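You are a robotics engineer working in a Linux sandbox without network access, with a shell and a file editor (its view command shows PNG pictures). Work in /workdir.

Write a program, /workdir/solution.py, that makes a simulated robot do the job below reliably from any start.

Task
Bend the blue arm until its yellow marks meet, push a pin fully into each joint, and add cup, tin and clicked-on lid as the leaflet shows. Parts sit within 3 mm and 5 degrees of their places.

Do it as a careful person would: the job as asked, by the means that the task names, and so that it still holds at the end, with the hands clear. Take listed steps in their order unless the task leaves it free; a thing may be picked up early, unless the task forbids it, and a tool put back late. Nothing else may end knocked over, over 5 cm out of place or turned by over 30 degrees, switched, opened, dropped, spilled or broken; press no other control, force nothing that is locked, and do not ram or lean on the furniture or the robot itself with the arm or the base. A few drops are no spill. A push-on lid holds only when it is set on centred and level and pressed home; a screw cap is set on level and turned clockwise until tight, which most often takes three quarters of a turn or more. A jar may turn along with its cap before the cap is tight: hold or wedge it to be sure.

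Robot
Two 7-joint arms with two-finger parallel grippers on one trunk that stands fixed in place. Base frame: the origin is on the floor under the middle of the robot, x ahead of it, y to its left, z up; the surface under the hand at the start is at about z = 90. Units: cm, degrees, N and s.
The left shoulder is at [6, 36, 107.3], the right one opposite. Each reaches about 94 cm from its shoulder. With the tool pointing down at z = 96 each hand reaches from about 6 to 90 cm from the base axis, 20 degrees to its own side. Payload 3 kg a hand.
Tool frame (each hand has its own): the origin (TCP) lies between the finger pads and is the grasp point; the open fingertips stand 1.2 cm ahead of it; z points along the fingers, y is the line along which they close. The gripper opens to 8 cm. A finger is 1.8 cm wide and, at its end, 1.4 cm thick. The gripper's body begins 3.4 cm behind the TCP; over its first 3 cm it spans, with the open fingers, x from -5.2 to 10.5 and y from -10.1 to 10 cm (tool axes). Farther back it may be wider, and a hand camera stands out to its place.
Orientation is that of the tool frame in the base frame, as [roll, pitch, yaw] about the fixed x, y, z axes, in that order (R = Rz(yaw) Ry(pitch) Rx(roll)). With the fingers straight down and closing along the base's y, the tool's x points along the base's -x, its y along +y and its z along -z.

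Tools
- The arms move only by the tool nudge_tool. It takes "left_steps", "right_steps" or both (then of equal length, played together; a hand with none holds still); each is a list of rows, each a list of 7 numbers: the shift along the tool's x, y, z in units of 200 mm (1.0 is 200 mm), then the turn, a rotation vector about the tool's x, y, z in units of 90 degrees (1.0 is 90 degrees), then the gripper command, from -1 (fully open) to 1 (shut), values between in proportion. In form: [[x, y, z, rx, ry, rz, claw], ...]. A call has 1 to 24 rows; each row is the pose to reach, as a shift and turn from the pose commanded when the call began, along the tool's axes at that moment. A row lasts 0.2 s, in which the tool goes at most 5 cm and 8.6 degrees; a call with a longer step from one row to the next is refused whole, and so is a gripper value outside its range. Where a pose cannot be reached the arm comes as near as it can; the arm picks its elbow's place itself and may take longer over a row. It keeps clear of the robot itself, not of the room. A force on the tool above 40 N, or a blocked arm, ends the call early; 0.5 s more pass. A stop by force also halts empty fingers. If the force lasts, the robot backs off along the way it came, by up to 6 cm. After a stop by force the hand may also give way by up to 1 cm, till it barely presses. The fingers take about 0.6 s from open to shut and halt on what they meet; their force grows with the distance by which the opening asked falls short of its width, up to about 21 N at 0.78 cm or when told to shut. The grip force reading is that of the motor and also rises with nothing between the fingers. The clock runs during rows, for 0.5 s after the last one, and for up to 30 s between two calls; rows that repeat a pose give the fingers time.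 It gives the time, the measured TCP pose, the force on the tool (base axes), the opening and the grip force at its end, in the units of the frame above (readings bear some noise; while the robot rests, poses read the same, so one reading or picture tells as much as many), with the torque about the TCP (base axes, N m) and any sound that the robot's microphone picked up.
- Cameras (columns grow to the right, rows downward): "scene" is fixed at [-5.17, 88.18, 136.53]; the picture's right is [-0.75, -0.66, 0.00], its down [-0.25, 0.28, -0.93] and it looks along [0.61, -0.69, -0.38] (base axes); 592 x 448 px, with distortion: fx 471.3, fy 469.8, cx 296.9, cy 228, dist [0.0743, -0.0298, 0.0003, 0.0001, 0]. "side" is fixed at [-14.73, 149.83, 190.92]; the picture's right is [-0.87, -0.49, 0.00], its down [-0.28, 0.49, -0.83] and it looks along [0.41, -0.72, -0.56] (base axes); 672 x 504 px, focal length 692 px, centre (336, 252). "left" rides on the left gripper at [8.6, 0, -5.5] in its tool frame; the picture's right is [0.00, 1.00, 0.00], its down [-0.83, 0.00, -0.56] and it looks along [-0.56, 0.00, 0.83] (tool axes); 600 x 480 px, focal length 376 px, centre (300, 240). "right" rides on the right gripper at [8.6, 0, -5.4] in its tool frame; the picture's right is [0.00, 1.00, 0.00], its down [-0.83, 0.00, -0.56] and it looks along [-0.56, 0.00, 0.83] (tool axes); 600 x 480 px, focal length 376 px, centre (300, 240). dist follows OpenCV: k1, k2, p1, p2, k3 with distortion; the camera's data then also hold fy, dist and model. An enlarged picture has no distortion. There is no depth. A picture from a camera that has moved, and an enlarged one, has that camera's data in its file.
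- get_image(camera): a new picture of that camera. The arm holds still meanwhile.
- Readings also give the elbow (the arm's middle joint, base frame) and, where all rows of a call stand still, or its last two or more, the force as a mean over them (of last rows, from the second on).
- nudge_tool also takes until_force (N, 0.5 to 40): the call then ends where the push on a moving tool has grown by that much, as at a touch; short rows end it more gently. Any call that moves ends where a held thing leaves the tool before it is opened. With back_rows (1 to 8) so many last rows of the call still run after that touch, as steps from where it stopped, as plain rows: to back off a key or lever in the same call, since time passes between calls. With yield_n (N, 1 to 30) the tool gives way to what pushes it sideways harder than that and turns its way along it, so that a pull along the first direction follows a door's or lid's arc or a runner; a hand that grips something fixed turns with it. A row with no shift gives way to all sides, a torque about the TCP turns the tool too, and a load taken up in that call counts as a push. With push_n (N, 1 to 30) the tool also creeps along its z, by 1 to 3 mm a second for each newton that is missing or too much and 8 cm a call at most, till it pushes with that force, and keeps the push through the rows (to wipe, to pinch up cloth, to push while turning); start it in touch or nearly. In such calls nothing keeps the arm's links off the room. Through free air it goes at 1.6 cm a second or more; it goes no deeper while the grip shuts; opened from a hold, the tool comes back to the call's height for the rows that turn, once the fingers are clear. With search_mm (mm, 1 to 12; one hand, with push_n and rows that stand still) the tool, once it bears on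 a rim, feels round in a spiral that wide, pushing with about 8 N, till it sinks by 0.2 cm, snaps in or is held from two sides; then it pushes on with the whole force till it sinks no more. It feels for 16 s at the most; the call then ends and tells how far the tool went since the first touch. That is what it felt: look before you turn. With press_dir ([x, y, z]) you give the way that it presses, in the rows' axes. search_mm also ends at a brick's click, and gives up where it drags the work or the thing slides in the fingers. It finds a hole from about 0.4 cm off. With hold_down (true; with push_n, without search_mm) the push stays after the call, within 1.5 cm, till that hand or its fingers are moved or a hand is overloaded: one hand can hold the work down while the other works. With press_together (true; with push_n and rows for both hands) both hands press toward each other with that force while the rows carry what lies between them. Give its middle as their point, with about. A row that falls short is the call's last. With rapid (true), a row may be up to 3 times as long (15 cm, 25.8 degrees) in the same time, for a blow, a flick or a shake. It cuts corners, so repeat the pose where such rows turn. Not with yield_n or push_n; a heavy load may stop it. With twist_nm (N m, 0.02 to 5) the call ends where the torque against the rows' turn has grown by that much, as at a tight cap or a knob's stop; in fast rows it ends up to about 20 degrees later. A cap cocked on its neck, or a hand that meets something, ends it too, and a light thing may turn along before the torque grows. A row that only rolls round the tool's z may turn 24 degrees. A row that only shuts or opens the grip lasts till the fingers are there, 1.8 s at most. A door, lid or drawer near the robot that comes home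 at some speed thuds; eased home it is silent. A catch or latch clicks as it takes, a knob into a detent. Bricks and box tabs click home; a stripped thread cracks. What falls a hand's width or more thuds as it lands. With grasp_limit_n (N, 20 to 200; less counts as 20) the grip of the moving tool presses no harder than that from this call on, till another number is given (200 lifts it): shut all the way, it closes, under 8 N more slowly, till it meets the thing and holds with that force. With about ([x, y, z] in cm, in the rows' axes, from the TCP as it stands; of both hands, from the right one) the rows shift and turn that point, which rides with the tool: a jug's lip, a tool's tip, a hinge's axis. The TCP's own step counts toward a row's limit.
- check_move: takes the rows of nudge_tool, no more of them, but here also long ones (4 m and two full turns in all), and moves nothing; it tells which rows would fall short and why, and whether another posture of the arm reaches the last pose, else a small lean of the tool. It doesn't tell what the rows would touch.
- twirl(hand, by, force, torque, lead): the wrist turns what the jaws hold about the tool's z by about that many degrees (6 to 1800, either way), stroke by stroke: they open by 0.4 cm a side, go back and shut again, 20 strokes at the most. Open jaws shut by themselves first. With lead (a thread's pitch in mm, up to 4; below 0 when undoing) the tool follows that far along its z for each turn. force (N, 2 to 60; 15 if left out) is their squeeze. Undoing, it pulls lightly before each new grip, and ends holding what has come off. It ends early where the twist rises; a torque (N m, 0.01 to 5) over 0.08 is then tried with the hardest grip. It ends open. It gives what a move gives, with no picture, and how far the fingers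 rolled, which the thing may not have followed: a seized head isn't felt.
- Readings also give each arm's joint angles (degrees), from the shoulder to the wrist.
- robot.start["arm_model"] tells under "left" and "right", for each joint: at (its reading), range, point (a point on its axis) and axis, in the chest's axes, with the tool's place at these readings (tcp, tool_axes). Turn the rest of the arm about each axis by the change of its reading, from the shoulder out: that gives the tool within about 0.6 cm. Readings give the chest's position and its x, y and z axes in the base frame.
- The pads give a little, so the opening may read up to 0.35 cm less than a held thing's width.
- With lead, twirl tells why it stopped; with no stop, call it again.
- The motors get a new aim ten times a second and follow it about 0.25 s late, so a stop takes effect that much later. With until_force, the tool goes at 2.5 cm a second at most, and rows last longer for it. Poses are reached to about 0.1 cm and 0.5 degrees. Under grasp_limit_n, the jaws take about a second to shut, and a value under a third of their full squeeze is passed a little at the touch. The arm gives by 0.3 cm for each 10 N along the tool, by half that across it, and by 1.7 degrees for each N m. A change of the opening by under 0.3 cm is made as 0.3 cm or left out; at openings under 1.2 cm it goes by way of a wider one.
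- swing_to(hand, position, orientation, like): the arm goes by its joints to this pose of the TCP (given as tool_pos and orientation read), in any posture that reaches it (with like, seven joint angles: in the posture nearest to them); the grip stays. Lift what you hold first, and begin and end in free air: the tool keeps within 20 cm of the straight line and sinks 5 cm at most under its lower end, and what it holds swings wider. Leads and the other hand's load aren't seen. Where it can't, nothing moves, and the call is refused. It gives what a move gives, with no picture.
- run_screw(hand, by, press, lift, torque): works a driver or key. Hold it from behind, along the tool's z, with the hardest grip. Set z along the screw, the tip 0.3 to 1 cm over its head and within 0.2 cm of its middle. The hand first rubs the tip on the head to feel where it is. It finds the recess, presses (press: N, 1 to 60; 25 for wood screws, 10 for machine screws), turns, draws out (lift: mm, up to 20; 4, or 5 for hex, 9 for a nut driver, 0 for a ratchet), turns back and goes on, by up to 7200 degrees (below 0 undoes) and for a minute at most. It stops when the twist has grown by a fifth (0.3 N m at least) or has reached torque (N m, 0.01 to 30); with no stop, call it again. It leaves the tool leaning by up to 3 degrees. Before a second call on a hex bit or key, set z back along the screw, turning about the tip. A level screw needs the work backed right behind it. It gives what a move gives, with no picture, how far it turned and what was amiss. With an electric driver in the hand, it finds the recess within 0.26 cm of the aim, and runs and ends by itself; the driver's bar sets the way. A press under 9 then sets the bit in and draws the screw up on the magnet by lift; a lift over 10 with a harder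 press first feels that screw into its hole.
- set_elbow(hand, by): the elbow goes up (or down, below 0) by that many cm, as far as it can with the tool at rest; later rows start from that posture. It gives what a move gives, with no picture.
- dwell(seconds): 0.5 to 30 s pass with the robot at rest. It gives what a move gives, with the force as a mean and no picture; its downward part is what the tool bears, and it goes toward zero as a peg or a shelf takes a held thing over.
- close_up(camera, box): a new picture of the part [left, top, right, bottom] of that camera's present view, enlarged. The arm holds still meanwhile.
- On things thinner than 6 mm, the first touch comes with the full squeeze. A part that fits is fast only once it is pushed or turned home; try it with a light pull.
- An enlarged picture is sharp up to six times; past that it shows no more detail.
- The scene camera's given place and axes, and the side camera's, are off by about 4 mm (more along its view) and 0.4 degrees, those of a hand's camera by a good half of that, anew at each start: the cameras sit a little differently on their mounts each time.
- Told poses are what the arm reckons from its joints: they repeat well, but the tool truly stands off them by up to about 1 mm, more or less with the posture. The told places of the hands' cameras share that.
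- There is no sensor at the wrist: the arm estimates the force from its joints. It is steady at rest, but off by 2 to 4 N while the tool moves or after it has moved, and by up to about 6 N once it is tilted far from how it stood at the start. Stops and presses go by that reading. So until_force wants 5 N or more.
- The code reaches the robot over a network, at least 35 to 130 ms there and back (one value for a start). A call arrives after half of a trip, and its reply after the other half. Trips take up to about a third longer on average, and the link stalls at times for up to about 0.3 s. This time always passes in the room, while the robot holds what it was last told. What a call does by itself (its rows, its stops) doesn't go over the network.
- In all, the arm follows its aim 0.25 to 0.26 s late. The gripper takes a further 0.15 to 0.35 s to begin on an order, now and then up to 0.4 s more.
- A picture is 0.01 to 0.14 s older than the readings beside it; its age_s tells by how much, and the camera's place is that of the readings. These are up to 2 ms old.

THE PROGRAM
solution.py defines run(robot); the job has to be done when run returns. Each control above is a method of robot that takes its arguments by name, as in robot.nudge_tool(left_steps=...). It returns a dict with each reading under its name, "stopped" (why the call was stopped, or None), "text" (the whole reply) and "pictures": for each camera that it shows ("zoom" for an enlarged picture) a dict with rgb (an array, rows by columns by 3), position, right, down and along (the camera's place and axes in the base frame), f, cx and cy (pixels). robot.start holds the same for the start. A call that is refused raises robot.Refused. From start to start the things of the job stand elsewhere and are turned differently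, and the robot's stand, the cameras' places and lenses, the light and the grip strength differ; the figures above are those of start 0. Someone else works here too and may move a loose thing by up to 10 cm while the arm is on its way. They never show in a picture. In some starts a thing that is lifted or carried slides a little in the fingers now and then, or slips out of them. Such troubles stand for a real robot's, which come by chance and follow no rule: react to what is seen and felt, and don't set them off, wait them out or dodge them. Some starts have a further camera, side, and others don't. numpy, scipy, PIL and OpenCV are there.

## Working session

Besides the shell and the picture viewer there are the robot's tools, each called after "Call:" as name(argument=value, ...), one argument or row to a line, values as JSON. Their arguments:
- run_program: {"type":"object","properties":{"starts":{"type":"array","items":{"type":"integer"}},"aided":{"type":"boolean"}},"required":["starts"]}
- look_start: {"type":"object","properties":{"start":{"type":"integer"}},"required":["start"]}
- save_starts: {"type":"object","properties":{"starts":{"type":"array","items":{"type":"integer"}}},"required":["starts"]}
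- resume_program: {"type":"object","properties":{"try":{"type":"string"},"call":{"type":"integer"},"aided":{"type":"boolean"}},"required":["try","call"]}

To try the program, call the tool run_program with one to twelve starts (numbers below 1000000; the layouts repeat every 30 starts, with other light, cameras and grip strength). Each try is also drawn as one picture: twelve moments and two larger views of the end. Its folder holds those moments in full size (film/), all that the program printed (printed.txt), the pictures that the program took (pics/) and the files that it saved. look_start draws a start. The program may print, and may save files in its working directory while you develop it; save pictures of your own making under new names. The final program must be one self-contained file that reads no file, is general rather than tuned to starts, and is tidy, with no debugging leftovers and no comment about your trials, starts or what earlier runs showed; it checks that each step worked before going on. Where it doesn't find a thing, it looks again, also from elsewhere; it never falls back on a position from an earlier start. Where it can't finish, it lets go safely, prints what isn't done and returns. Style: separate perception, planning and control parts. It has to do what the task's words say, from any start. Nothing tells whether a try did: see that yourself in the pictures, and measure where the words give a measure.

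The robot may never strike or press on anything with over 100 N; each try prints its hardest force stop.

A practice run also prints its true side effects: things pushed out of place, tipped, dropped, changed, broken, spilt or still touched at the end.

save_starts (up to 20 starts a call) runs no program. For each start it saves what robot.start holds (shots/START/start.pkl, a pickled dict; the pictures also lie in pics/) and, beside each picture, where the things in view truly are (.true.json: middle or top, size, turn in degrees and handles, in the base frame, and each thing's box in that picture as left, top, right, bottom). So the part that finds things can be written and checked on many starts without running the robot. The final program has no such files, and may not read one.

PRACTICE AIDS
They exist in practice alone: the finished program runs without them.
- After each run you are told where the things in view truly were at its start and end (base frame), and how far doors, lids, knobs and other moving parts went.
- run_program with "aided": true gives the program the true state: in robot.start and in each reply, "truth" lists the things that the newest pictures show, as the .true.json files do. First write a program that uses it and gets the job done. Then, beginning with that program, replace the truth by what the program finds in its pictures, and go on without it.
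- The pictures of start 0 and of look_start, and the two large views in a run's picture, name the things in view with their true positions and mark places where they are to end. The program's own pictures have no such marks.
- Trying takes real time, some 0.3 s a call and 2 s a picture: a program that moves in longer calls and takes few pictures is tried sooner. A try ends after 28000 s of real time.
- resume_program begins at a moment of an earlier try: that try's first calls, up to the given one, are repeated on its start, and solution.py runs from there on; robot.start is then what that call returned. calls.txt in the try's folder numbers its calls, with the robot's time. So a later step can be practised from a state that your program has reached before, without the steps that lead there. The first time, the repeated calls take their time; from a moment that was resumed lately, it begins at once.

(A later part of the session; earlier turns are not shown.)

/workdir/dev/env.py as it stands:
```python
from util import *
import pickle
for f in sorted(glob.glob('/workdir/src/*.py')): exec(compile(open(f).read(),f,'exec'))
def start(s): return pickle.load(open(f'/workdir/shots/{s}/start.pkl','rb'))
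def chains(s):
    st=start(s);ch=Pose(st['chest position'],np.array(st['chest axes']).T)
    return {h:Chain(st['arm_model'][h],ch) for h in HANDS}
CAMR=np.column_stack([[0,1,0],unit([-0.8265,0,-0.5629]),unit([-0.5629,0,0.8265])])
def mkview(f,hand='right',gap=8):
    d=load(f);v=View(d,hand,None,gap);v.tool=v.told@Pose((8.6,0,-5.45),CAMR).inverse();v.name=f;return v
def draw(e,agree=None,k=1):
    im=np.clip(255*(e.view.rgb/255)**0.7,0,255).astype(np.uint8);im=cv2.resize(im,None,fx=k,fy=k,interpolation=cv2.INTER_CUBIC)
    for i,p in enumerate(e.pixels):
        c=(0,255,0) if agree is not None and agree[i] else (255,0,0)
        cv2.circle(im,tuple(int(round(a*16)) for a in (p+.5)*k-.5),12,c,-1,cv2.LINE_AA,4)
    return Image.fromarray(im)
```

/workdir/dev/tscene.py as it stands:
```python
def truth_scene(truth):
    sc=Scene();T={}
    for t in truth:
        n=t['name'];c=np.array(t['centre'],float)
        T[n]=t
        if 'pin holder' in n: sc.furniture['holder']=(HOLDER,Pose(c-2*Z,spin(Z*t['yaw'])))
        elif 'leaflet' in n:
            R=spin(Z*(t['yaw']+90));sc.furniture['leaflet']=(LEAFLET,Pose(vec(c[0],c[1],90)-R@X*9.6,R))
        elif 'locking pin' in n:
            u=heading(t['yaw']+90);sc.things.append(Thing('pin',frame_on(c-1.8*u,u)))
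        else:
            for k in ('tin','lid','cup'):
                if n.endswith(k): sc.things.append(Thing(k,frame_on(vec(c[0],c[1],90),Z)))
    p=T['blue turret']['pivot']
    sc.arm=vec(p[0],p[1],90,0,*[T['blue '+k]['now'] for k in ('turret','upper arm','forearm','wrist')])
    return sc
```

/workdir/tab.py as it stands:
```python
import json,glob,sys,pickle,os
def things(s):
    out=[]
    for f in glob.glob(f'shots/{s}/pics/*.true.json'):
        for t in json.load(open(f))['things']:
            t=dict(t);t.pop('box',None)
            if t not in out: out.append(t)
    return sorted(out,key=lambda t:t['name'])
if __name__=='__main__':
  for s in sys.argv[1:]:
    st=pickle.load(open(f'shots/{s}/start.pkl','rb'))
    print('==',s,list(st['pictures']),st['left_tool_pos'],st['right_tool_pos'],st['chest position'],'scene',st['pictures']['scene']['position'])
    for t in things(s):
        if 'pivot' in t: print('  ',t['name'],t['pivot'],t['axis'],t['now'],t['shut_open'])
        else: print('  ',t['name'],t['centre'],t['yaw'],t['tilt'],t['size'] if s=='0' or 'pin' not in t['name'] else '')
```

```bash
cd /workdir && cat src/g_motion.py src/g_move_looks.py src/f_kinematics.py src/j_control.py
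```

```text
# --------------------------------------------------------------------------
# Planning: keeping clear of things
# --------------------------------------------------------------------------

# The room that fingers, gripper and arm must keep, and what all of them keep more in a swing.
FINGER_ROOM, GRIPPER_ROOM, ARM_ROOM, SWING_ROOM = 0.12, 0.4, 1.2, 2.0
JOINT_ROOM = 6.0


def balls(xs, ys, zs, radius):
    return np.array([(x, y, z, radius) for x in xs for y in ys for z in zs], float)


GRIPPER = np.vstack([
    balls((-1.55, 1.55), np.linspace(-9.7, 9.7, 15), (-3.9,), 0.5),
    balls((0,), np.linspace(-8.2, 8.2, 8), (-6.0, -8.6), 2.15),
    balls((-4.8, -3.3), (-1.25, 1.25), (-4.9, -6.35, -7.8), 0.45),
    [(x, y, -12.0, 1.3) for x, y in circle(3.2, n=10)],
    [(0, 0, -9.0, 3.3), (0, 0, -14.5, 4.5), (8.9, 0, -6.6, 2.1), (6.0, 0, -8.0, 0.9), (4.2, 0, -8.8, 0.9),
     (-2, 4, -12.8, 2.4), (-4, 2, -12.8, 2.4), (-4, 6, -12.5, 2.0), (-6, 4, -12.5, 2.0)],
]) + (0, 0, 0, GRIPPER_ROOM)


def finger_balls(gap):
    """Points on both fingers, with the room that they need as radius."""
    sections = ((1.2, 0.41, (0, 0.7, 1.4)), (1.06, 0.75, (0, 0.7, 1.4)), (0.6, 0.88, (0, 1.4)),
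                (-0.55, 0.88, (0, 1.45)), (-1.5, 1.0, (0.8, 2.1)), (-2.4, 1.05, (1.0, 2.6)), (-3.4, 1.05, (2.6,)))
    return np.vstack([balls((-half, half), [side * (gap / 2 + y) for y in ys for side in (1, -1)], (z,), FINGER_ROOM)
                      for z, half, ys in sections])


def carried(spheres, places, turns):
    """Spheres of shape (m, 4) or (n, m, 4), put into each of n frames."""
    centres = spheres[..., :3] @ turns.transpose(0, 2, 1) + places[:, None]
    return np.concatenate([centres, np.broadcast_to(spheres[..., 3:], centres.shape[:2] + (1,))], -1)


def clearance(spheres, obstacles, reach=4.0):
    """For each row of spheres, the least distance from the obstacles, up to reach."""
    centres, radii = spheres[..., :3].reshape(-1, 3), spheres[..., 3].reshape(-1)
    x, y, z = np.ascontiguousarray(centres.T)
    pad = radii + reach
    least = np.full(len(centres), reach)
    for solid, pose in obstacles:
        corners = pose(solid.corners)
        low, high = corners.min(0), corners.max(0)
        near = np.flatnonzero((z - pad < high[2]) & (y - pad < high[1]) & (y + pad > low[1])
                              & (x - pad < high[0]) & (x + pad > low[0]))
        if len(near):
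            apart = solid.clearance((centres[near] - pose.p) @ pose.R) - radii[near]
            least[near] = np.minimum(least[near], apart)
    return least.reshape(spheres.shape[:-1]).min(-1)


def above(spheres, height):
    return (spheres[..., 2] - spheres[..., 3]).min(-1) - height


def apart(a, b):
    """The least distance between two sets of spheres, row by row."""
    between = np.linalg.norm(a[..., :, None, :3] - b[..., None, :, :3], axis=-1)
    return (between - a[..., :, None, 3] - b[..., None, :, 3]).min((-1, -2))


class Body:
    """Spheres that cover one of the robot's arms."""

    def __init__(self, chain):
        self.chain = chain
        shoulder, upper, elbow, wrist = chain.points[1:5]
        ahead = chain.axes[4] * np.sign(chain.axes[4] @ (wrist - elbow))
        side, tool = chain.axes[5], chain.home
        motor = tool(Z * -20.7)
        near = [(0, shoulder - 12 * Z, 7), (0, shoulder - 24 * Z, 9), (1, shoulder - 6 * chain.axes[1], 7),
                (1, shoulder + 6 * chain.axes[1], 7)]
        near += [(2, shoulder + (upper - shoulder) * share, 6.5) for share in (0.3, 0.55, 0.8)]
        middle = [(2, elbow + chain.axes[3] * out, 6.3) for out in (-5, 5)]
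        middle += [(4, wrist - ahead * back + side * out, radius)
                   for back, out, radius in ((30, 0, 6.2), (22, 1.5, 6.0), (15, 6, 4.3))]
        far = [(4, wrist - 8 * ahead + 8.5 * side, 4.0), (4, wrist + 7.5 * side, 5.5), (4, wrist + 3 * side, 5.4),
               (5, wrist - side, 4.8), (5, (wrist + motor) / 2, 4.8), (5, motor - 3.5 * tool.z, 5.0),
               (5, motor + tool.z, 4.8)]
        hand = [(6, tool(centre), radius) for centre, radius in (
            ((0, 0, -1), 4.5), ((0, -7, -7), 4.5), ((0, 7, -7), 4.5), ((-1, 0, -8), 5), ((8.5, 0, -7), 2.6),
            ((-4.5, 4.5, -12.5), 3.2))]
        parts = near + middle + far + hand
        self.links = np.array([link for link, _, _ in parts])
        self.spheres = np.array([(*centre, radius) for _, centre, radius in parts])
        self.near, self.middle, self.far = np.cumsum([len(near), len(middle), len(far)])

    def at(self, q):
        """The spheres, the tool's places and the tool's axes for joint angles of shape (n, 7)."""
        R, p = self.chain.frames(q)
        spheres = np.tile(self.spheres, (len(q), 1, 1))
        spheres[..., :3] = np.einsum("nmab,mb->nma", R[:, self.links], self.spheres[:, :3]) + p[:, self.links]
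        return spheres, p[:, 6] + R[:, 6] @ self.chain.home.p, R[:, 6] @ self.chain.home.R


class Step:
    """One pose of a way, with the fingers' gap, the load, and what is to be kept clear of there.

    The gripper and the arm keep clear of the obstacles and of the touched solids, the fingers of
    the obstacles only. The load's spheres are given in the tool's frame.
    """

    def __init__(self, pose, gap, obstacles, touched=(), load=None, room=0.0):
        self.pose, self.gap, self.load, self.room = pose, gap, load, room
        self.obstacles, self.touched = obstacles, touched


class Way:
    """Steps for a hand to go through in straight lines. The first and last lie in free air."""

    def __init__(self, steps, cost, choice=None, group=None):
        self.steps, self.cost, self.choice, self.group = steps, cost, choice, group
        self.hand = self.joints = None

    @property
    def poses(self):
        return [step.pose for step in self.steps]


class Planner:
    """Chooses among ways, and finds postures and swings for them."""

    def __init__(self, start):
        chest = Pose(start["chest position"], np.array(start["chest axes"], float).T)
        self.chains = {hand: Chain(start["arm_model"][hand], chest) for hand in HANDS}
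        self.bodies = {hand: Body(self.chains[hand]) for hand in HANDS}
        self.stands = np.array([(*picture["position"], 8.0) for name, picture in start["pictures"].items()
                                if name not in HANDS]).reshape(-1, 4)
        self.floor = TABLE
        self.random = np.random.default_rng(0)

    def hand_slack(self, steps):
        """For steps among the same obstacles: the room to spare, and that from the table."""
        places = np.array([step.pose.p for step in steps])
        turns = np.array([step.pose.R for step in steps])
        outlines = {gap: finger_balls(gap) for gap in {step.gap for step in steps}}
        fingers = np.array([outlines[step.gap] for step in steps])
        if steps[0].load is not None:
            fingers = np.concatenate([fingers, [step.load for step in steps]], 1)
        fingers, gripper = carried(fingers, places, turns), carried(GRIPPER, places, turns)
        first = steps[0]
        slack = np.minimum(clearance(fingers, first.obstacles),
                           clearance(gripper, list(first.obstacles) + list(first.touched)))
        slack = np.minimum(slack, above(gripper, self.floor))
        return slack - first.room, above(fingers, self.floor) - first.room

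    def arm_slack(self, hand, q, postures, obstacles):
        """The room that the arm's links have to spare from the things, the table and the robot."""
        body = self.bodies[hand]
        spheres = body.at(q)[0]
        links = spheres[:, body.near:body.far]
        other = np.vstack([self.bodies[OTHER[hand]].at(postures[OTHER[hand]][None])[0][0], self.stands])
        return np.min([clearance(links, obstacles, 6.0) - ARM_ROOM, above(links, self.floor) - ARM_ROOM,
                       links[..., 0].min(1) + 14, apart(spheres[:, body.near:], other) - 3,
                       apart(spheres[:, body.middle:], spheres[:, :body.near]) - 1,
                       apart(spheres[:, body.far:], spheres[:, body.near:body.middle]) + 1], 0)

    def clear_ways(self, ways):
        """The ways on which the hand touches nothing, made dearer the closer they pass."""
        least = np.full(len(ways), 1.5)
        left = np.arange(len(ways))
        for k in np.argsort([step.room for step in ways[0].steps], kind="stable") if ways else ():
            if len(left):
                slack, height = self.hand_slack([ways[i].steps[k] for i in left])
                least[left] = np.minimum(least[left], slack + ways[0].steps[k].room / 2)
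                left = left[(slack > 0) & (height > 0)]
        for i in left:
            ways[i].cost += 1.5 * (1.5 - least[i]) ** 2
        return [ways[i] for i in left]

    def track(self, hand, ways, q, postures):
        """What it costs the arm to go through each way from its posture q; inf where it cannot."""
        chain = self.chains[hand]
        room, slack = chain.room(q), np.full(len(q), 4.0)
        for k, step in enumerate(ways[0].steps):
            live = np.flatnonzero((room > JOINT_ROOM) & (slack > 0))
            if len(live):
                poses = [ways[i].steps[k].pose for i in live]
                q[live], reached = chain.solve(np.array([pose.p for pose in poses]),
                                               np.array([pose.R for pose in poses]), q[live], 4)
                room[live] = np.minimum(room[live], np.where(reached, chain.room(q[live]), 0))
                solids = list(step.obstacles) + list(step.touched)
                slack[live] = np.minimum(slack[live], self.arm_slack(hand, q[live], postures, solids) - step.room)
        cost = 3 * np.maximum(0, 1 - room / 30) ** 2 + 2 * (1 - slack / 4) ** 2
        return np.where((room > JOINT_ROOM) & (slack > 0), cost, np.inf)

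    def reachable(self, hand, ways, postures, keep=10, seeds=8):
        """Copies of the cheapest clear ways of each group that a hand can take, with a posture for each."""
        chain, now = self.chains[hand], postures[hand]
        groups = {}
        for way in sorted(ways, key=lambda way: way.cost):
            groups.setdefault(way.group, []).append(way)
        tried = [way for group in groups.values() for way in group[:keep] for _ in range(seeds)]
        if not tried:
            return []
        q = chain.at + self.random.normal(size=(len(tried), 7)) * (40, 20, 40, 20, 60, 30, 0)
        q[:, 6] = self.random.uniform(chain.low[6], chain.high[6], len(q))
        q[::seeds] = now
        q, reached = chain.solve(np.array([way.steps[0].pose.p for way in tried]),
                                 np.array([way.steps[0].pose.R for way in tried]),
                                 np.clip(q, chain.low + 5, chain.high - 5), 30)
        costs = self.track(hand, tried, q.copy(), postures) + 0.004 * np.linalg.norm(q - now, axis=1)
        costs = np.where(reached, costs, np.inf).reshape(-1, seeds)
        found = []
        for row, best in enumerate(costs.argmin(1)):
            if np.isfinite(costs[row, best]):
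                way = copy.copy(tried[row * seeds])
                way.hand, way.joints, way.cost = hand, q[row * seeds + best], way.cost + costs[row, best]
                found.append(way)
        return sorted(found, key=lambda way: way.cost)

    def still_open(self, hand, way, postures):
        """Whether a way can be taken from the posture that the arm has now."""
        for step in way.steps:
            step.room = 0.0
        return bool(self.clear_ways([way])) and np.isfinite(
            self.track(hand, [way], postures[hand][None].copy(), postures)[0])

    def swing_slack(self, hand, q, postures, step):
        _, places, turns = self.bodies[hand].at(q)
        outline = [GRIPPER, finger_balls(step.gap)] + ([] if step.load is None else [step.load])
        spheres = carried(np.vstack(outline), places, turns)
        over_table = places[:, 0] - (-np.inf if step.load is None else AREA_X[0])
        return np.min([clearance(spheres, step.obstacles), above(spheres, self.floor), over_table,
                       self.arm_slack(hand, q, postures, step.obstacles)], 0)

    def route(self, hand, goal, postures, step, roundabout=False):
        """Postures that lead to the goal by straight joint moves through free air, or None."""
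        chain, start = self.chains[hand], postures[hand]
        ends = self.swing_slack(hand, np.array([start, goal]), postures, step)

        def free(a, b):
            q = np.linspace(a, b, 2 + int(np.abs(b - a).max() / 2.5))
            wanted = np.min([np.full(len(q), SWING_ROOM + 1.0)] + [
                slack - 0.4 + 0.04 * np.abs(q - end).max(1) for slack, end in zip(ends, (start, goal))], 0)
            return (self.swing_slack(hand, q, postures, step) > wanted).all()

        trees = [[[start]], [[goal]]]
        paths = [[start, goal]] if not roundabout and free(start, goal) else []
        for attempt in range(0 if paths else 500):
            if len(paths) >= 4 or (paths and attempt > 80):
                break
            centre = start + (goal - start) * self.random.uniform()
            via = np.clip(centre + self.random.normal(size=7) * min(45, 12 + 0.4 * attempt),
                          chain.low + 10, chain.high - 10)
            if self.swing_slack(hand, via[None], postures, step)[0] > SWING_ROOM + 1.0:
                nearest = [min(tree, key=lambda path: np.linalg.norm(path[-1] - via)) for tree in trees]
                joined = [free(path[-1], via) for path in nearest]
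                if all(joined):
                    paths.append(nearest[0] + [via] + nearest[1][::-1])
                elif any(joined):
                    trees[joined.index(True)].append(nearest[joined.index(True)] + [via])
        if not paths:
            return None
        path = min(paths, key=lambda path: np.linalg.norm(np.diff(path, axis=0), axis=1).sum())
        hops, i = [], 0
        while i < len(path) - 1:
            j = next(j for j in range(len(path) - 1, i, -1)
                     if j == i + 1 or (not roundabout and free(path[i], path[j])))
            hops, i = hops + self.hops(hand, path[i], path[j]), j
        return hops

    def hops(self, hand, a, b):
        """A joint move cut into pieces in which the tool neither strays nor sinks much."""
        places = self.bodies[hand].at(np.linspace(a, b, 13))[1]
        strays = np.linalg.norm(places - np.linspace(places[0], places[-1], 13), axis=1).max()
        sinks = min(places[0, 2], places[-1, 2]) - places[:, 2].min()
        if strays < 13 and sinks < 3:
            return [b]
        return self.hops(hand, a, (a + b) / 2) + self.hops(hand, (a + b) / 2, b)


# --------------------------------------------------------------------------
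# Planning: where to look from
# --------------------------------------------------------------------------

# What the hands keep out of until the things on the table have been found.
UNKNOWN = [(box(45, 110, -60, 70, TABLE, TABLE + 31), Pose())]
# The first looks, each as the hand, the camera's place and the point it aims at.
SURVEY = (("right", vec(32, -42, 138), vec(56, -38, TABLE)), ("right", vec(36, -12, 138), vec(62, -4, TABLE)),
          ("right", vec(50, -28, 140), vec(78, 6, TABLE + 6)), ("left", vec(38, 14, 138), vec(68, 20, TABLE)),
          ("left", vec(52, 44, 141), vec(78, 18, TABLE + 4)), ("left", vec(34, 46, 138), vec(58, 38, TABLE)))


def look_ways(eye, target, obstacles, hiders=()):
    """Poses of an open hand whose camera sees the target from near the given place."""
    frame, distance = axes_along(eye - target), np.linalg.norm(eye - target)
    ways = []
    for tilt, turn in [(0, 0)] + list(itertools.product((12, 25, 40), range(0, 360, 60))):
        out = frame @ spin(heading(turn) * tilt) @ Z
        place = target + distance * out
        if first_hit(hiders, place, (target - place)[None])[0][0] > 1 - 1.0 / distance:
            for roll in range(-135, 181, 45):
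                camera = Pose(place, axes(-out, Y if abs(out[1]) < 0.9 else X) @ spin(Z * roll))
                step = Step(camera @ CAMERA.inverse(), 8.0, obstacles, room=SWING_ROOM)
                ways.append(Way([step], tilt / 8 + abs(roll) / 200))
    return ways

# --------------------------------------------------------------------------
# Planning: the robot's kinematics
# --------------------------------------------------------------------------


class Chain:
    """One of the robot's arms, from the model that the robot tells at the start."""

    def __init__(self, model, chest):
        self.at = np.array(model["at"], float)
        self.low, self.high = np.array(model["range"], float).T
        self.points = chest(model["point"])
        self.axes = unit(np.array(model["axis"], float) @ chest.R.T)
        tool_axes = Rotation.from_matrix(np.array(model["tool_axes"], float).T).as_matrix()
        self.home = chest @ Pose(model["tcp"], tool_axes)
        self.cross = np.array([np.cross(np.eye(3), a) for a in self.axes])
        self.square = self.cross @ self.cross

    def frames(self, q):
        """For joint angles of shape (n, 7): how each link has turned and shifted from the model's."""
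        angle = np.radians(q - self.at)[..., None, None]
        turns = np.eye(3) + np.sin(angle) * self.cross + (1 - np.cos(angle)) * self.square
        shifts = self.points - np.einsum("njab,jb->nja", turns, self.points)
        for j in range(1, 7):
            shifts[:, j] = shifts[:, j - 1] + np.einsum("nab,nb->na", turns[:, j - 1], shifts[:, j])
            turns[:, j] = turns[:, j - 1] @ turns[:, j]
        return turns, shifts

    def tool(self, q):
        turns, shifts = self.frames(np.atleast_2d(q))
        return Pose(shifts[0, 6], turns[0, 6]) @ self.home

    def room(self, q):
        """Degrees to the nearest joint limit."""
        return np.minimum(q - self.low, self.high - q).min(-1)

    def solve(self, places, turns, seeds, steps=40):
        """Joint angles for a batch of tool poses, kept off the limits, and which were reached."""
        q = np.array(seeds, float)
        for step in range(steps + 1):
            R, p = self.frames(q)
            tip = p[:, 6] + R[:, 6] @ self.home.p
            twist = Rotation.from_matrix(turns @ (R[:, 6] @ self.home.R).transpose(0, 2, 1)).as_rotvec()
            error = np.hstack([places - tip, 30 * twist])
            if step == steps:
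                return q, np.linalg.norm(error, axis=1) < 0.15
            ways = np.einsum("njab,jb->nja", R, self.axes)
            arms = tip[:, None] - p - np.einsum("njab,jb->nja", R, self.points)
            J = np.concatenate([np.cross(ways, arms), 30 * ways], 2)
            inverse = J @ np.linalg.inv(J.transpose(0, 2, 1) @ J + 2.0 * np.eye(6))
            away = np.exp((self.low - q) / 15) - np.exp((q - self.high) / 15)
            away *= 0.4 * (step < steps - 4)
            change = away + np.einsum("njk,nk->nj", inverse, error - np.einsum("njk,nj->nk", J, away))
            change = np.degrees(change)
            change *= np.minimum(1, 25 / np.maximum(np.abs(change).max(1, keepdims=True), 1e-9))
            q = np.clip(q + change, self.low + 1, self.high - 1)



# --------------------------------------------------------------------------
# Control: the robot's hands and cameras
# --------------------------------------------------------------------------


class Setback(Exception):
    """A step did not work out and is to be tried afresh."""


class Refusal(Setback):
    """The robot would not carry a call out."""


def euler_of(R):
    pitch = math.atan2(-R[2, 0], math.hypot(R[0, 0], R[1, 0]))
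    yaw = math.atan2(R[1, 0], R[0, 0])
    rest = (spin(Z * math.degrees(yaw)) @ spin(Y * math.degrees(pitch))).T @ R
    return [math.degrees(angle) for angle in (math.atan2(rest[2, 1], rest[2, 2]), pitch, yaw)]


class Hand:
    """One arm with its gripper and camera; the readings are shared with the other one."""

    def __init__(self, robot, name, readings):
        self.robot, self.name, self.readings = robot, name, readings
        self.aim = self.pose
        self.opening = self.gap
        self.heard = ""

    def reading(self, what):
        return np.array(self.readings[f"{self.name}_{what}"], float)

    @property
    def pose(self):
        turn = Rotation.from_euler("xyz", self.reading("orientation"), degrees=True)
        return Pose(self.reading("tool_pos"), turn.as_matrix())

    @property
    def joints(self):
        return self.reading("joint angles")

    @property
    def gap(self):
        return float(self.reading("finger_gap"))

    @property
    def force(self):
        return self.reading("force")

    def call(self, control, **arguments):
        try:
            reply = getattr(self.robot, control)(**arguments)
        except self.robot.Refused as refusal:
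            raise Refusal(f"{control} was refused: {refusal}") from None
        self.readings.update(reply)
        self.heard += "".join(line for line in reply["text"].splitlines() if line.startswith("heard"))
        if "heard" in reply["text"]: log("  HEARD", [line for line in reply["text"].splitlines() if line.startswith("heard")])
        return reply

    def follow(self, poses, **guard):
        """Go through closely spaced poses. Tells whether a force or a block ended that early."""
        for first in range(0, len(poses), 24):
            some = poses[first:first + 24]
            moves = [self.aim.inverse() @ pose for pose in some]
            claw = min(1.0, max(-1.0, 1 - self.opening / 4))
            rows = [[*map(float, move.p / 20), *map(float, spin_of(move.R) / 90), claw] for move in moves]
            reply = self.call("nudge_tool", **{f"{self.name}_steps": rows}, **guard)
            self.aim = some[-1]
            if reply["stopped"]:
                self.aim = self.pose
                return True
        return False

    def go(self, *poses, pace=2.5, **guard):
        """Go through the poses in straight lines, pace cm a row, and come to rest."""
        rows = []
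        for pose in poses:
            rows += (rows[-1] if rows else self.aim).line_to(pose, pace, min(7.0, 4 * pace))
        return self.follow(rows + rows[-1:], **guard)

    def turn_about(self, pivot, axis, angle):
        """Carry what is held round an axis, making up for the arm's give. Tells how far it went."""
        start, hinge = self.aim, Pose(pivot, axes_along(axis))
        first, asked, gone = azimuth(hinge.inverse()(self.pose.p)), 0.0, 0.0
        for _ in range(4):
            more = angle - gone
            if abs(more) < 0.2 or abs(asked + more - angle) > 5:
                break
            turns = np.linspace(asked, asked + more, 2 + int(abs(more) / 2.5))[1:]
            arc = [hinge @ Pose(R=spin(Z * turn)) @ hinge.inverse() @ start for turn in turns]
            stopped = self.follow(arc + arc[-1:])
            asked, gone = asked + more, (azimuth(hinge.inverse()(self.pose.p)) - first + 180) % 360 - 180
            if stopped:
                break
        return gone

    def set_gap(self, gap):
        if gap != self.opening:
            self.opening = gap
            self.follow([self.aim] * 3)

    def swing(self, pose, joints):
        reply = self.call("swing_to", hand=self.name, position=pose.p.tolist(), orientation=euler_of(pose.R),
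                          like=joints.tolist())
        self.aim = self.pose if reply["stopped"] else pose
        if reply["stopped"]:
            raise Setback(f"a swing was stopped: {reply['stopped']}")

    def picture(self, box=None):
        if box is None:
            shot = self.call("get_image", camera=self.name)["pictures"][self.name]
        else:
            shot = self.call("close_up", camera=self.name, box=[float(edge) for edge in box])["pictures"]["zoom"]
        return View(shot, self.name, self.pose, self.gap)


class Mover:
    """Takes one hand at a time to where its next way begins, while the other one waits aside."""

    def __init__(self, robot):
        self.readings = dict(robot.start)
        self.hands = {name: Hand(robot, name, self.readings) for name in HANDS}
        self.planner = Planner(robot.start)
        self.rests = {name: Pose((34, 52 * SIDE[name], 130), axes(-Z, -X)) for name in HANDS}
        self.parked = {name: chain.solve(self.rests[name].p[None], self.rests[name].R[None], chain.at[None])[0][0]
                       for name, chain in self.planner.chains.items()}

    def postures(self, name):
        """The posture of this arm, and that in which the other one will wait."""
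        return {name: self.hands[name].joints, OTHER[name]: self.parked[OTHER[name]]}

    def cheapest(self, batches, names=HANDS, keep=24, seeds=8):
        """Among batches of ways, the cheapest clear one that a hand can take, or None."""
        ways = [way for batch in batches for way in self.planner.clear_ways(batch)]
        found = [way for name in names for way in self.planner.reachable(name, ways, self.postures(name), keep, seeds)]
        return min(found, key=lambda way: way.cost, default=None)

    def swing(self, name, joints, step):
        hand, chain = self.hands[name], self.planner.chains[name]
        for attempt in range(3):
            route = self.planner.route(name, joints, {n: self.hands[n].joints for n in HANDS}, step, attempt > 0)
            if route is None:
                raise Setback("no free route")
            try:
                for q in route[:-1]:
                    hand.swing(chain.tool(q), q)
                return hand.swing(step.pose, joints)
            except Refusal:
                continue
        raise Setback("the swings were refused")

    def park(self, name, obstacles):
        hand = self.hands[name]
        if hand.aim.distance(self.rests[name])[0] > 1:
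            self.swing(name, self.parked[name], Step(self.rests[name], hand.gap, obstacles))

    def begin(self, way):
        """Bring the way's hand to its first pose."""
        first = way.steps[0]
        self.park(OTHER[way.hand], first.obstacles)
        self.swing(way.hand, way.joints, first)
        return self.hands[way.hand]
```

```bash
cd /workdir && cat src/h_ways.py dev/log.py dev/tplan.py
```

```text
# --------------------------------------------------------------------------
# Planning: ways to bend the joints
# --------------------------------------------------------------------------


class Grip:
    """Where the tool takes hold of a link: its pose in the link's frame, the width there and the solids touched."""

    def __init__(self, link, pose, width, touched, cost):
        self.link, self.pose, self.width, self.touched, self.cost = link, pose, width, touched, cost


def grip_poses(x, spot, side):
    """The two poses that come from one side onto a spot in a link's plane and close across that plane."""
    return [Pose(np.append(x, spot), axes(np.append(0, -polar(side)), np.append(0, polar(side + flip))))
            for flip in (90, -90)]


def arm_grips(link, touched, faces, along, places, edges):
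    return [Grip(link, pose, faces[1] - faces[0] + 0.2, touched,
                 abs(lean) / 60 + abs(place - places[1]) / 8 + (edge - edges[0]) / 3)
            for place in places for edge in edges for lean in (-40, -20, 0, 20, 40)
            for pose in grip_poses(np.mean(faces), place * polar(along) + edge * polar(along - 90), along - 90 + lean)]


def ring_grips():
    centre = Pose((*WRIST_RING[:2], 0))
    return [Grip(4, centre @ Pose(R=spin(Z * turn)) @ pose, 5.1, LINKS[4][-1:], abs(side - 120) / 60 + abs(turn) / 40)
            for side in (90, 98, 106, 113, 120, 130, 140, 160, 170, 180) for turn in (0, -20, 20, -40, 40)
            for pose in grip_poses(0, (0, 0), side)]


UPPER_GRIPS = arm_grips(2, LINKS[2][:1], FRONT, 110, (9, 11, 12.5), (1.0, 1.8))
FOREARM_GRIPS = arm_grips(3, LINKS[3][:2], BACK, 235, (6.5, 8, 9.5), (2.2, 2.9))
# For each joint, the sets of grips by which it can be bent.
GRIPS = ((FOREARM_GRIPS, UPPER_GRIPS), (UPPER_GRIPS,), (FOREARM_GRIPS,), (ring_grips(),))


def bend_ways(scene, joint, grips):
    """Ways that take hold of one link, turn a joint until its marks meet, and let go."""
    link, opening = grips[0].link, min(8.0, grips[0].width + 2.6)
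    stages = []
    for angle in np.linspace(scene.arm[4 + joint], 0, 5):
        arm = with_angle(scene.arm, joint, angle)
        solids = scene.solids(arm=arm)
        stages.append((link_poses(arm)[link], [part for part in solids if part[0] not in grips[0].touched],
                       [part for part in solids if part[0] in grips[0].touched]))

    def near(grip, stage, back=0.0):
        frame, others, touched = stages[stage]
        return Step((frame @ grip.pose).backed(back), opening, others, touched)

    def far(grip, stage):
        frame, others, touched = stages[stage]
        return Step((frame @ grip.pose).backed(9.0), opening, others + touched, room=SWING_ROOM)

    short_lever = joint == 0 and link == 2
    return [Way([far(grip, 0), near(grip, 0, 4.0)] + [near(grip, stage) for stage in range(5)]
                + [near(grip, 4, 4.0), far(grip, 4)], grip.cost + 1.5 * short_lever, grip, link) for grip in grips]


# --------------------------------------------------------------------------
# Planning: ways to pick parts up and to put them in
# --------------------------------------------------------------------------

ROLLS = range(0, 360, 15)
RISE, AWAY = 2.5, 7.5
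# How far above its seat the lid comes to rest before it is pressed.
LID_PROUD = 0.3


class Hold:
    """A part's frame in the tool's, its width between the fingers, and whether it can be put in so."""

    def __init__(self, kind, seat, width, cost, fitting=True):
        self.kind, self.seat, self.width, self.cost, self.fitting = kind, seat, width, cost, fitting
        self.opening = min(8.0, width + (1.8 if kind == "pin" else 2.4))
        self.load = np.array([(*seat(Z * z), radius) for z, radius in BULK[kind]])

    def seated(self, seat):
        return Hold(self.kind, seat, self.width, self.cost, self.fitting)

    def fits(self, gap):
        return self.width - 0.45 < gap < self.width + 0.4

    def tool_for(self, pose, roll):
        return pose @ Pose(R=spin(Z * roll)) @ self.seat.inverse()


def leaning(lean):
    """The directions down and level, in the frame of a tool that leans with its camera low."""
    turn = spin(Y * lean)
    return turn @ Z, turn @ X


def pin_holds():
    """Holds across the head, across the shaft and from end to end, just clear of the table."""
    holds = []
    for lean in (-45, -30, -15, 0, 15, 30):
        down, level = leaning(lean)
        line = fingertip(down) - 0.57 * down + level * np.linspace(-2, 2, 161)[:, None]
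        spot = line[finger_solids(0)[0].clearance(line + 0.5 * Y) < 0].mean(0)
        for sign in (1, -1):
            for axis, place, width, cost in ((sign * level, 0.0, 1.6, 0.0), (sign * level, 2.9, 0.6, 0.6),
                                             (sign * Y, 1.8, 5.4, 0.8)):
                fitting = place == 0 and axis[2] > -0.01
                holds.append(Hold("pin", Pose(spot - place * axis, axes(axis, -down)), width,
                                  cost + abs(lean) / 90 + 0.5 * (axis[0] > 0 and fitting), fitting))
    return holds


def vessel_holds(kind, places):
    """Holds from above and from the side at places (height, width, cost) along the axis."""
    holds = []
    for (height, width, cost), lean in itertools.product(places, (0, 20, 35, 45, -20, -45, -65, -90)):
        down, level = leaning(lean)
        seat = Pose(down * (height + fingertip(down) @ down), axes(-down, level))
        holds.append(Hold(kind, seat, width, cost + abs(lean) / 60))
    return holds


HOLDS = {"pin": pin_holds(), "tin": vessel_holds("tin", [(4.75, 4.0, 0.0)]),
         "lid": vessel_holds("lid", [(2.15, 1.76, 0.0)]), "cup": vessel_holds("cup", [(3.2, 5.0, 0.0)])}


class Goal:
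    """Where a part is to go, the direction and length of its last run, and the slot and link that take it."""

    def __init__(self, pose, way, run, slot=None, link=None, cost=0.0):
        self.pose, self.way, self.run, self.slot, self.link, self.cost = pose, way, run, slot, link, cost


# The places for the parts, in the leaflet's order.
SLOTS = tuple(f"{joint} pin" for joint in JOINTS) + ("tin", "lid", "cup")


def slot_goal(scene, slot):
    frames = link_poses(scene.arm)
    if slot == "cup":
        return Goal(frame_on(frames[0](np.append(CUP_RING[:2], PLATE_TOP)), Z), -Z, 2.0, slot, 0)
    if slot in ("tin", "lid"):
        foot, run = (0.0, TIN_FLANGE + 1.2) if slot == "tin" else (LID_FOOT, 2.6)
        up = frames[4].z
        return Goal(frame_on(frames[4](WRIST_RING) + (foot - TIN_FLANGE) * up, up), -up, run, slot, 4)
    link, mouth, way = HOLES[SLOTS.index(slot)]
    way = frames[link].R @ way
    return Goal(frame_on(frames[link](mouth) - HEAD_HALF * way, way), way, SHAFT + 1.0, slot, link)


def sinking(arm, tool):
    """The blue arm's values once a load on its ring has used up the play, and the poses that follow the ring there."""
    sunk = np.concatenate([arm[:5], np.full(3, PLAY)])
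    seat = link_poses(arm)[4].inverse() @ tool
    return sunk, [link_poses(values)[4] @ seat for values in np.linspace(arm, sunk, 5)[1:]]


def table_goals(scene, thing, count):
    """Free places on the table, near the thing and far from all else, to lay or stand it on."""
    spots = balls(np.arange(36, 56, 3), np.arange(max(-45, scene.arm[1] - 55), min(45, scene.arm[1] + 33), 3), (TABLE + 2,), 0)
    room = clearance(spots[:, None], scene.solids([thing]), 11.0)
    costs = 0.5 * (11 - room) + 0.02 * np.linalg.norm(spots[:, :3] - thing.pose.p, axis=1)
    costs += 0.02 * np.abs(spots[:, 0] - 45)
    goals = []
    for _ in range(count):
        spot, cost = spots[costs.argmin(), :3], costs.min()
        costs = np.where(np.linalg.norm(spots[:, :3] - spot, axis=1) < 13, np.inf, costs)
        if thing.kind == "pin":
            goals += [Goal(frame_on(spot + Z * (HEAD_RADIUS - 2) - 1.8 * heading(turn), heading(turn)), -Z, RISE,
                           cost=cost) for turn in range(0, 360, 45)]
        else:
            goals.append(Goal(frame_on(spot - 2 * Z, Z), -Z, RISE, cost=cost))
    return goals


def ways_out(way, tool):
    """Directions in which a hand may leave after backing out against the given way, with their cost."""
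    return [(-way, 0.0), (unit(-way - 1.2 * tool.z), 0.15), (unit(-way - X + 0.3 * Z), 0.4)]


def in_sight(tool, point):
    """Whether a hand's camera has a point well within its picture."""
    across, down, along = (tool @ CAMERA).inverse()(point)
    return abs(across) < 0.6 * along and -0.45 * along < down < 0.3 * along


def pick_ways(scene, thing, holds, only=None):
    """Ways that come down on a thing, take it and lift it."""
    others = scene.solids([thing])
    own = [part for part in thing.placed() if isinstance(part[0], Solid)]
    everything, middle = others + own, thing.middle
    ways = []
    for hold, roll in itertools.product(holds, [only[0]] if only else ROLLS):
        grip = hold.tool_for(thing.pose, roll)
        if grip.z[2] < 0.1 and abs(grip.R[2, 1]) < 0.4:
            raised = grip.shifted(RISE * Z)
            for exit_, (out, cost) in enumerate(ways_out(-Z, grip)):
                if not only or exit_ == only[1]:
                    clear = raised.shifted(AWAY * out)
                    steps = [Step(clear, hold.opening, everything, room=SWING_ROOM),
                             Step(raised, hold.opening, others, own), Step(grip, hold.opening, others, own),
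                             Step(raised, hold.width, others, load=hold.load),
                             Step(clear, hold.width, others, load=hold.load, room=SWING_ROOM)]
                    cost += hold.cost + 2 * abs(grip.R[2, 1]) + (not in_sight(clear, middle))
                    way = Way(steps, cost, (roll, exit_), hold)
                    way.thing, way.hold, way.goal = thing, hold, None
                    ways.append(way)
    return ways


def pressing_pose(tool, goal):
    """The pose in which the leading edge of the shut fingers lies on the head of a seated pin."""
    return Pose(goal.pose(-HEAD_HALF * Z) - tool.R @ fingertip(goal.way @ tool.R), tool.R)


def place_ways(scene, thing, holds, goal, only=None):
    """Ways that bring a held thing to a goal and leave it there.

    A pin is left standing proud in its hole and is then pressed home with the fingertips.
    """
    others = scene.solids([thing])
    own = [part for part in thing.placed(goal.pose) if isinstance(part[0], Solid)]
    pressed = thing.kind == "pin" and goal.slot is not None
    prouds = (1.0, 1.5, 2.0) if pressed else (LID_PROUD,) if goal.slot == "lid" else (0.0,)
    ways = []
    for hold, roll in itertools.product(holds, [only[0]] if only else ROLLS):
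        home = hold.tool_for(goal.pose, roll)
        if home.z[2] > 0.1 or (goal.slot is None and abs(home.R[2, 1]) > 0.4):
            continue
        before = home.shifted(-goal.run * goal.way)
        for (exit_, (out, cost)), proud in itertools.product(enumerate(ways_out(goal.way, home)), prouds):
            if only and (exit_, proud) != only[1:]:
                continue
            clear = before.shifted((AWAY - 2.0) * out)
            steps = [Step(clear, hold.width, others, load=hold.load, room=SWING_ROOM),
                     Step(before, hold.width, others, load=hold.load),
                     Step(home.shifted(-proud * goal.way), hold.opening, others)]
            if pressed:
                press = pressing_pose(home, goal)
                steps += [Step(press.shifted(-(proud + 1.0) * goal.way), hold.opening, others),
                          Step(press, 0.0, others)]
            gap = 0.0 if pressed else hold.opening
            steps += [Step(before, gap, others, own), Step(clear, gap, others + own, room=SWING_ROOM)]
            way = Way(steps, goal.cost + cost + 0.5 * proud, (roll, exit_, proud), hold)
            way.thing, way.hold, way.goal = thing, hold, goal
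            ways.append(way)
    return ways


class Transfers:
    """Finds a pick and a place that go together, if need be by way of a free spot on the table."""

    def __init__(self, planner, scene, postures):
        self.planner, self.scene, self.postures = planner, scene, postures

    def best(self, hand, ways, keep, seeds=6):
        """The cheapest reachable way for each hold."""
        distinct = {}
        for way in sorted(ways, key=lambda way: way.cost):
            distinct.setdefault((way.hold, way.goal, way.choice[0]), way)
        found = self.planner.reachable(hand, list(distinct.values()), self.postures(hand), keep, seeds)
        return {way.hold: way for way in reversed(found)}

    def picks(self, things, holds):
        """For each hand and hold, the cheapest way to pick up one of the things."""
        found = {}
        for thing in things:
            ways = self.planner.clear_ways(pick_ways(self.scene, thing, holds))
            for hand in HANDS:
                for hold, way in self.best(hand, ways, 24).items():
                    if (hand, hold) not in found or way.cost < found[hand, hold].cost:
                        found[hand, hold] = way
        return found

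    def places(self, thing, holds, goals, hands=HANDS):
        """For each hand and hold, the cheapest way to bring the thing to one of the goals."""
        ways = [way for goal in goals for way in self.planner.clear_ways(place_ways(self.scene, thing, holds, goal))]
        return {(hand, hold): way for hand in hands for hold, way in self.best(hand, ways, 24).items()}

    @staticmethod
    def cheapest(picks, places):
        pairs = [(picks[key], places[key]) for key in picks if key in places]
        return min(pairs, key=lambda pair: pair[0].cost + pair[1].cost, default=None)

    def finals(self, thing, goal):
        """The ways in which a thing can be put in at its goal, and the holds that they use."""
        finals = self.places(thing, [hold for hold in HOLDS[thing.kind] if hold.fitting], [goal])
        return finals, list(dict.fromkeys(hold for _, hold in finals))

    def stops(self, thing, finals, useful):
        """Places on the table from which the thing can be taken to its goal, the cheapest first."""
        stops, lies = [], thing.pose
        for stop in table_goals(self.scene, thing, 3):
            thing.pose = stop.pose
            onward = self.cheapest(self.picks([thing], useful), finals)
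            if onward:
                stop.cost += onward[0].cost + onward[1].cost
                stops.append(stop)
        thing.pose = lies
        return sorted(stops, key=lambda stop: stop.cost)[:8]

    def plan(self, things, goal):
        """A pick and a place that bring one of the things to the goal, or at least nearer to it."""
        finals, useful = self.finals(things[0], goal)
        direct = self.cheapest(self.picks(things, useful), finals)
        if not finals or (direct and direct[0].cost + direct[1].cost < 9):
            return direct
        firsts = sorted(self.picks(things, HOLDS[things[0].kind]).items(), key=lambda item: item[1].cost)
        for thing in dict.fromkeys(way.thing for _, way in firsts):
            mine = dict([(key, way) for key, way in firsts if way.thing is thing][:8])
            holds = list(dict.fromkeys(hold for _, hold in mine))
            pair = self.cheapest(mine, self.places(thing, holds, self.stops(thing, finals, useful)))
            if pair:
                return pair
        return direct

    def onward(self, hand, thing, hold, goals):
        """The cheapest way for a hand to bring what it holds to one of the goals, or None."""
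        return self.places(thing, [hold], goals, [hand]).get((hand, hold))


def log(*items):
    def f(x):
        if isinstance(x, np.ndarray): return "[" + " ".join(f"{v:.2f}" if abs(x).max() < 130 and len(x) != 7 else f"{v:.0f}" for v in x) + "]"
        if isinstance(x, (float, np.floating)): return f"{x:.2f}"
        if isinstance(x, (list, tuple)): return "(" + " ".join(f(v) for v in x) + ")"
        return str(x)
    with open("log.txt", "a") as out: out.write(" ".join(f(x) for x in items) + "\n")


def truth(readings, thing, tool):
    best = None
    for t in readings.get("truth") or []:
        if t["name"].endswith(thing.kind):
            c = np.array(t["centre"], float)
            if np.linalg.norm(c - thing.middle) < 6:
                R = spin(Z * t["yaw"]) @ spin(X * t["tilt"])
                best = (tool.inverse()(c), t["yaw"], t["tilt"], "model mid", tool.inverse()(thing.pose(Z * {"pin": 1.8, "tin": 3.5, "lid": 1.7, "cup": 2.6}[thing.kind])))
    return best


def truth_arm(readings):
    T = {t["name"]: t.get("now") for t in readings.get("truth") or []}
    return [T.get("blue " + k, "-") for k in ("turret", "upper arm", "forearm", "wrist")] if T else ""
from env import *
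import time
os.chdir('/workdir')
from tab import things
exec(open('/workdir/dev/tscene.py').read())
for s in sys.argv[1:]:
    st=start(s);pl=Planner(st);sc=truth_scene(things(s))
    D=np.diag([-1.,1,-1]);park={}
    for h in HANDS:
        c=pl.chains[h];P=Pose((34,52*SIDE[h],128),D);park[h]=c.solve(P.p[None],P.R[None],c.at[None],40)[0][0]
    now=dict(park)
    post=lambda h:{h:now[h],OTHER[h]:park[OTHER[h]]}
    print('== start',s,sc.arm[:2])
    def go(way,tag):
        t=time.time();r=pl.route(way.hand,way.joints,post(way.hand),way.steps[0]);
        print('   ',tag,way.hand,'cost %.2f'%way.cost,'hops',None if r is None else len(r),'%.1fs'%(time.time()-t),way.joints.round(0),'z',way.steps[2].pose.z.round(2),'x',way.steps[2].pose.R[:,0].round(1),way.choice if isinstance(way.choice,tuple) else '',(way.hold.seat.z.round(2),way.hold.width) if hasattr(way,'hold') else '')
        q=way.joints[None].copy();pl.track(way.hand,[way],q,post(way.hand));now[way.hand]=q[0];now[OTHER[way.hand]]=park[OTHER[way.hand]]
    for j in range(4):
        t=time.time();ways=[w for g in GRIPS[j] for w in pl.clear_ways(bend_ways(sc,j,g))];f=sorted([w for h in HANDS for w in pl.reachable(h,ways,post(h),24)],key=lambda w:w.cost)
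        print(' bend',j,len(ways),len(f),'%.1fs'%(time.time()-t))
        if f: go(f[0],'bend')
        sc.arm[4+j]=0
    tr=Transfers(pl,sc,post)
    for kind,gf in [(slot.split()[-1],lambda slot=slot:slot_goal(sc,slot)) for slot in SLOTS]:
        for k in range(3):
            t=time.time();pair=tr.plan(sc.loose(kind),gf());print(' ',kind,'%.1fs'%(time.time()-t),'NONE!!!!!!' if not pair else pair[0].thing.pose.p.round(0))
            if not pair: break
            go(pair[0],'pick');go(pair[1],'place' if pair[1].goal.link is not None else 'lay  ')
            th=pair[0].thing;th.pose=pair[1].goal.pose
            if kind=='lid' and pair[1].goal.slot:
                sc.attach(th,'lid',4);sc.set_arm(np.r_[sc.arm[:5],4,4,4])
                for j in (1,2,3):
                    ways=[w for g in GRIPS[j] for w in pl.clear_ways(bend_ways(sc,j,g))];f=sorted([w for h in HANDS for w in pl.reachable(h,ways,post(h),24)],key=lambda w:w.cost)
                    print(' rebend',j,len(ways),len(f),'' if f else 'NONE!!!!!!')
                    if f: go(f[0],'bend')
                    sc.set_arm(with_angle(sc.arm,j,0))
                break
            if pair[1].goal.link is not None: sc.attach(th,pair[1].goal.slot,pair[1].goal.link);break
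```

Call:
run_program(
  starts=[1],
  aided=true,
)

```text
start 1: the program ran to its end; ended at 833 s after 419 calls; force stops 0; side effects: none; picture: runs/021_start1/film.png
truly, at the start (base frame, cm): red locking pin middle [49.3, 34.1, 90.8], turned -120.0 degrees; red locking pin middle [66.8, 23.2, 90.8], turned 108.0 degrees; red locking pin middle [45.9, 44.4, 90.8], turned 107.0 degrees; red locking pin middle [57.0, 49.9, 90.8], turned -131.0 degrees; small shaker tin middle [50.2, -27.0, 93.5], turned 150.0 degrees; small orange cup middle [58.2, -44.5, 92.6], turned -43.0 degrees; small shaker lid middle [62.9, -25.0, 91.7], turned 82.0 degrees; blue forearm middle [74.1, -7.6, 108.7], turned to -60.0 degrees (shut -90.0, open 15.0); blue wrist middle [75.9, -15.6, 105.1], turned to 45.0 degrees (shut -45.0, open 75.0); blue upper arm middle [65.6, 2.4, 105.8], turned to 30.0 degrees (shut -30.0, open 45.0); pin holder middle [60.0, 31.0, 92.0], turned -90.0 degrees; blue turret middle [64.0, 8.8, 96.9], turned to 30.0 degrees (shut -45.0, open 60.0); leaflet middle [87.7, 25.7, 103.3], turned -83.0 degrees
truly, at the end (base frame, cm): red locking pin middle [62.1, 3.3, 118.2], turned -91.0 degrees; red locking pin middle [62.2, -5.3, 106.9], turned -90.0 degrees; red locking pin middle [62.1, 8.8, 102.4], turned -92.0 degrees; red locking pin middle [60.6, 13.2, 94.1], turned 56.0 degrees; small shaker tin middle [62.3, -12.0, 105.0], turned -123.0 degrees; small orange cup middle [57.8, -5.0, 93.4], turned -101.0 degrees; small shaker lid middle [62.3, -12.0, 109.4], turned 82.0 degrees
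truly, parts that move: blue forearm turns from -90 (shut) to 15 (open) degrees: -60 at the start, -60 to 4.5 on the way, 0.2 at the end; blue wrist turns from -45 (shut) to 75 (open) degrees: 45 at the start, -0.6 to 45.1 on the way, -0.6 at the end; blue upper arm turns from -30 (shut) to 45 (open) degrees: 30 at the start, -0.1 to 30.1 on the way, -0 at the end; blue turret turns from -45 (shut) to 60 (open) degrees: 30 at the start, -0.4 to 30.4 on the way, 0.1 at the end
Wrist pin: the pin did not go in.
Done.
```

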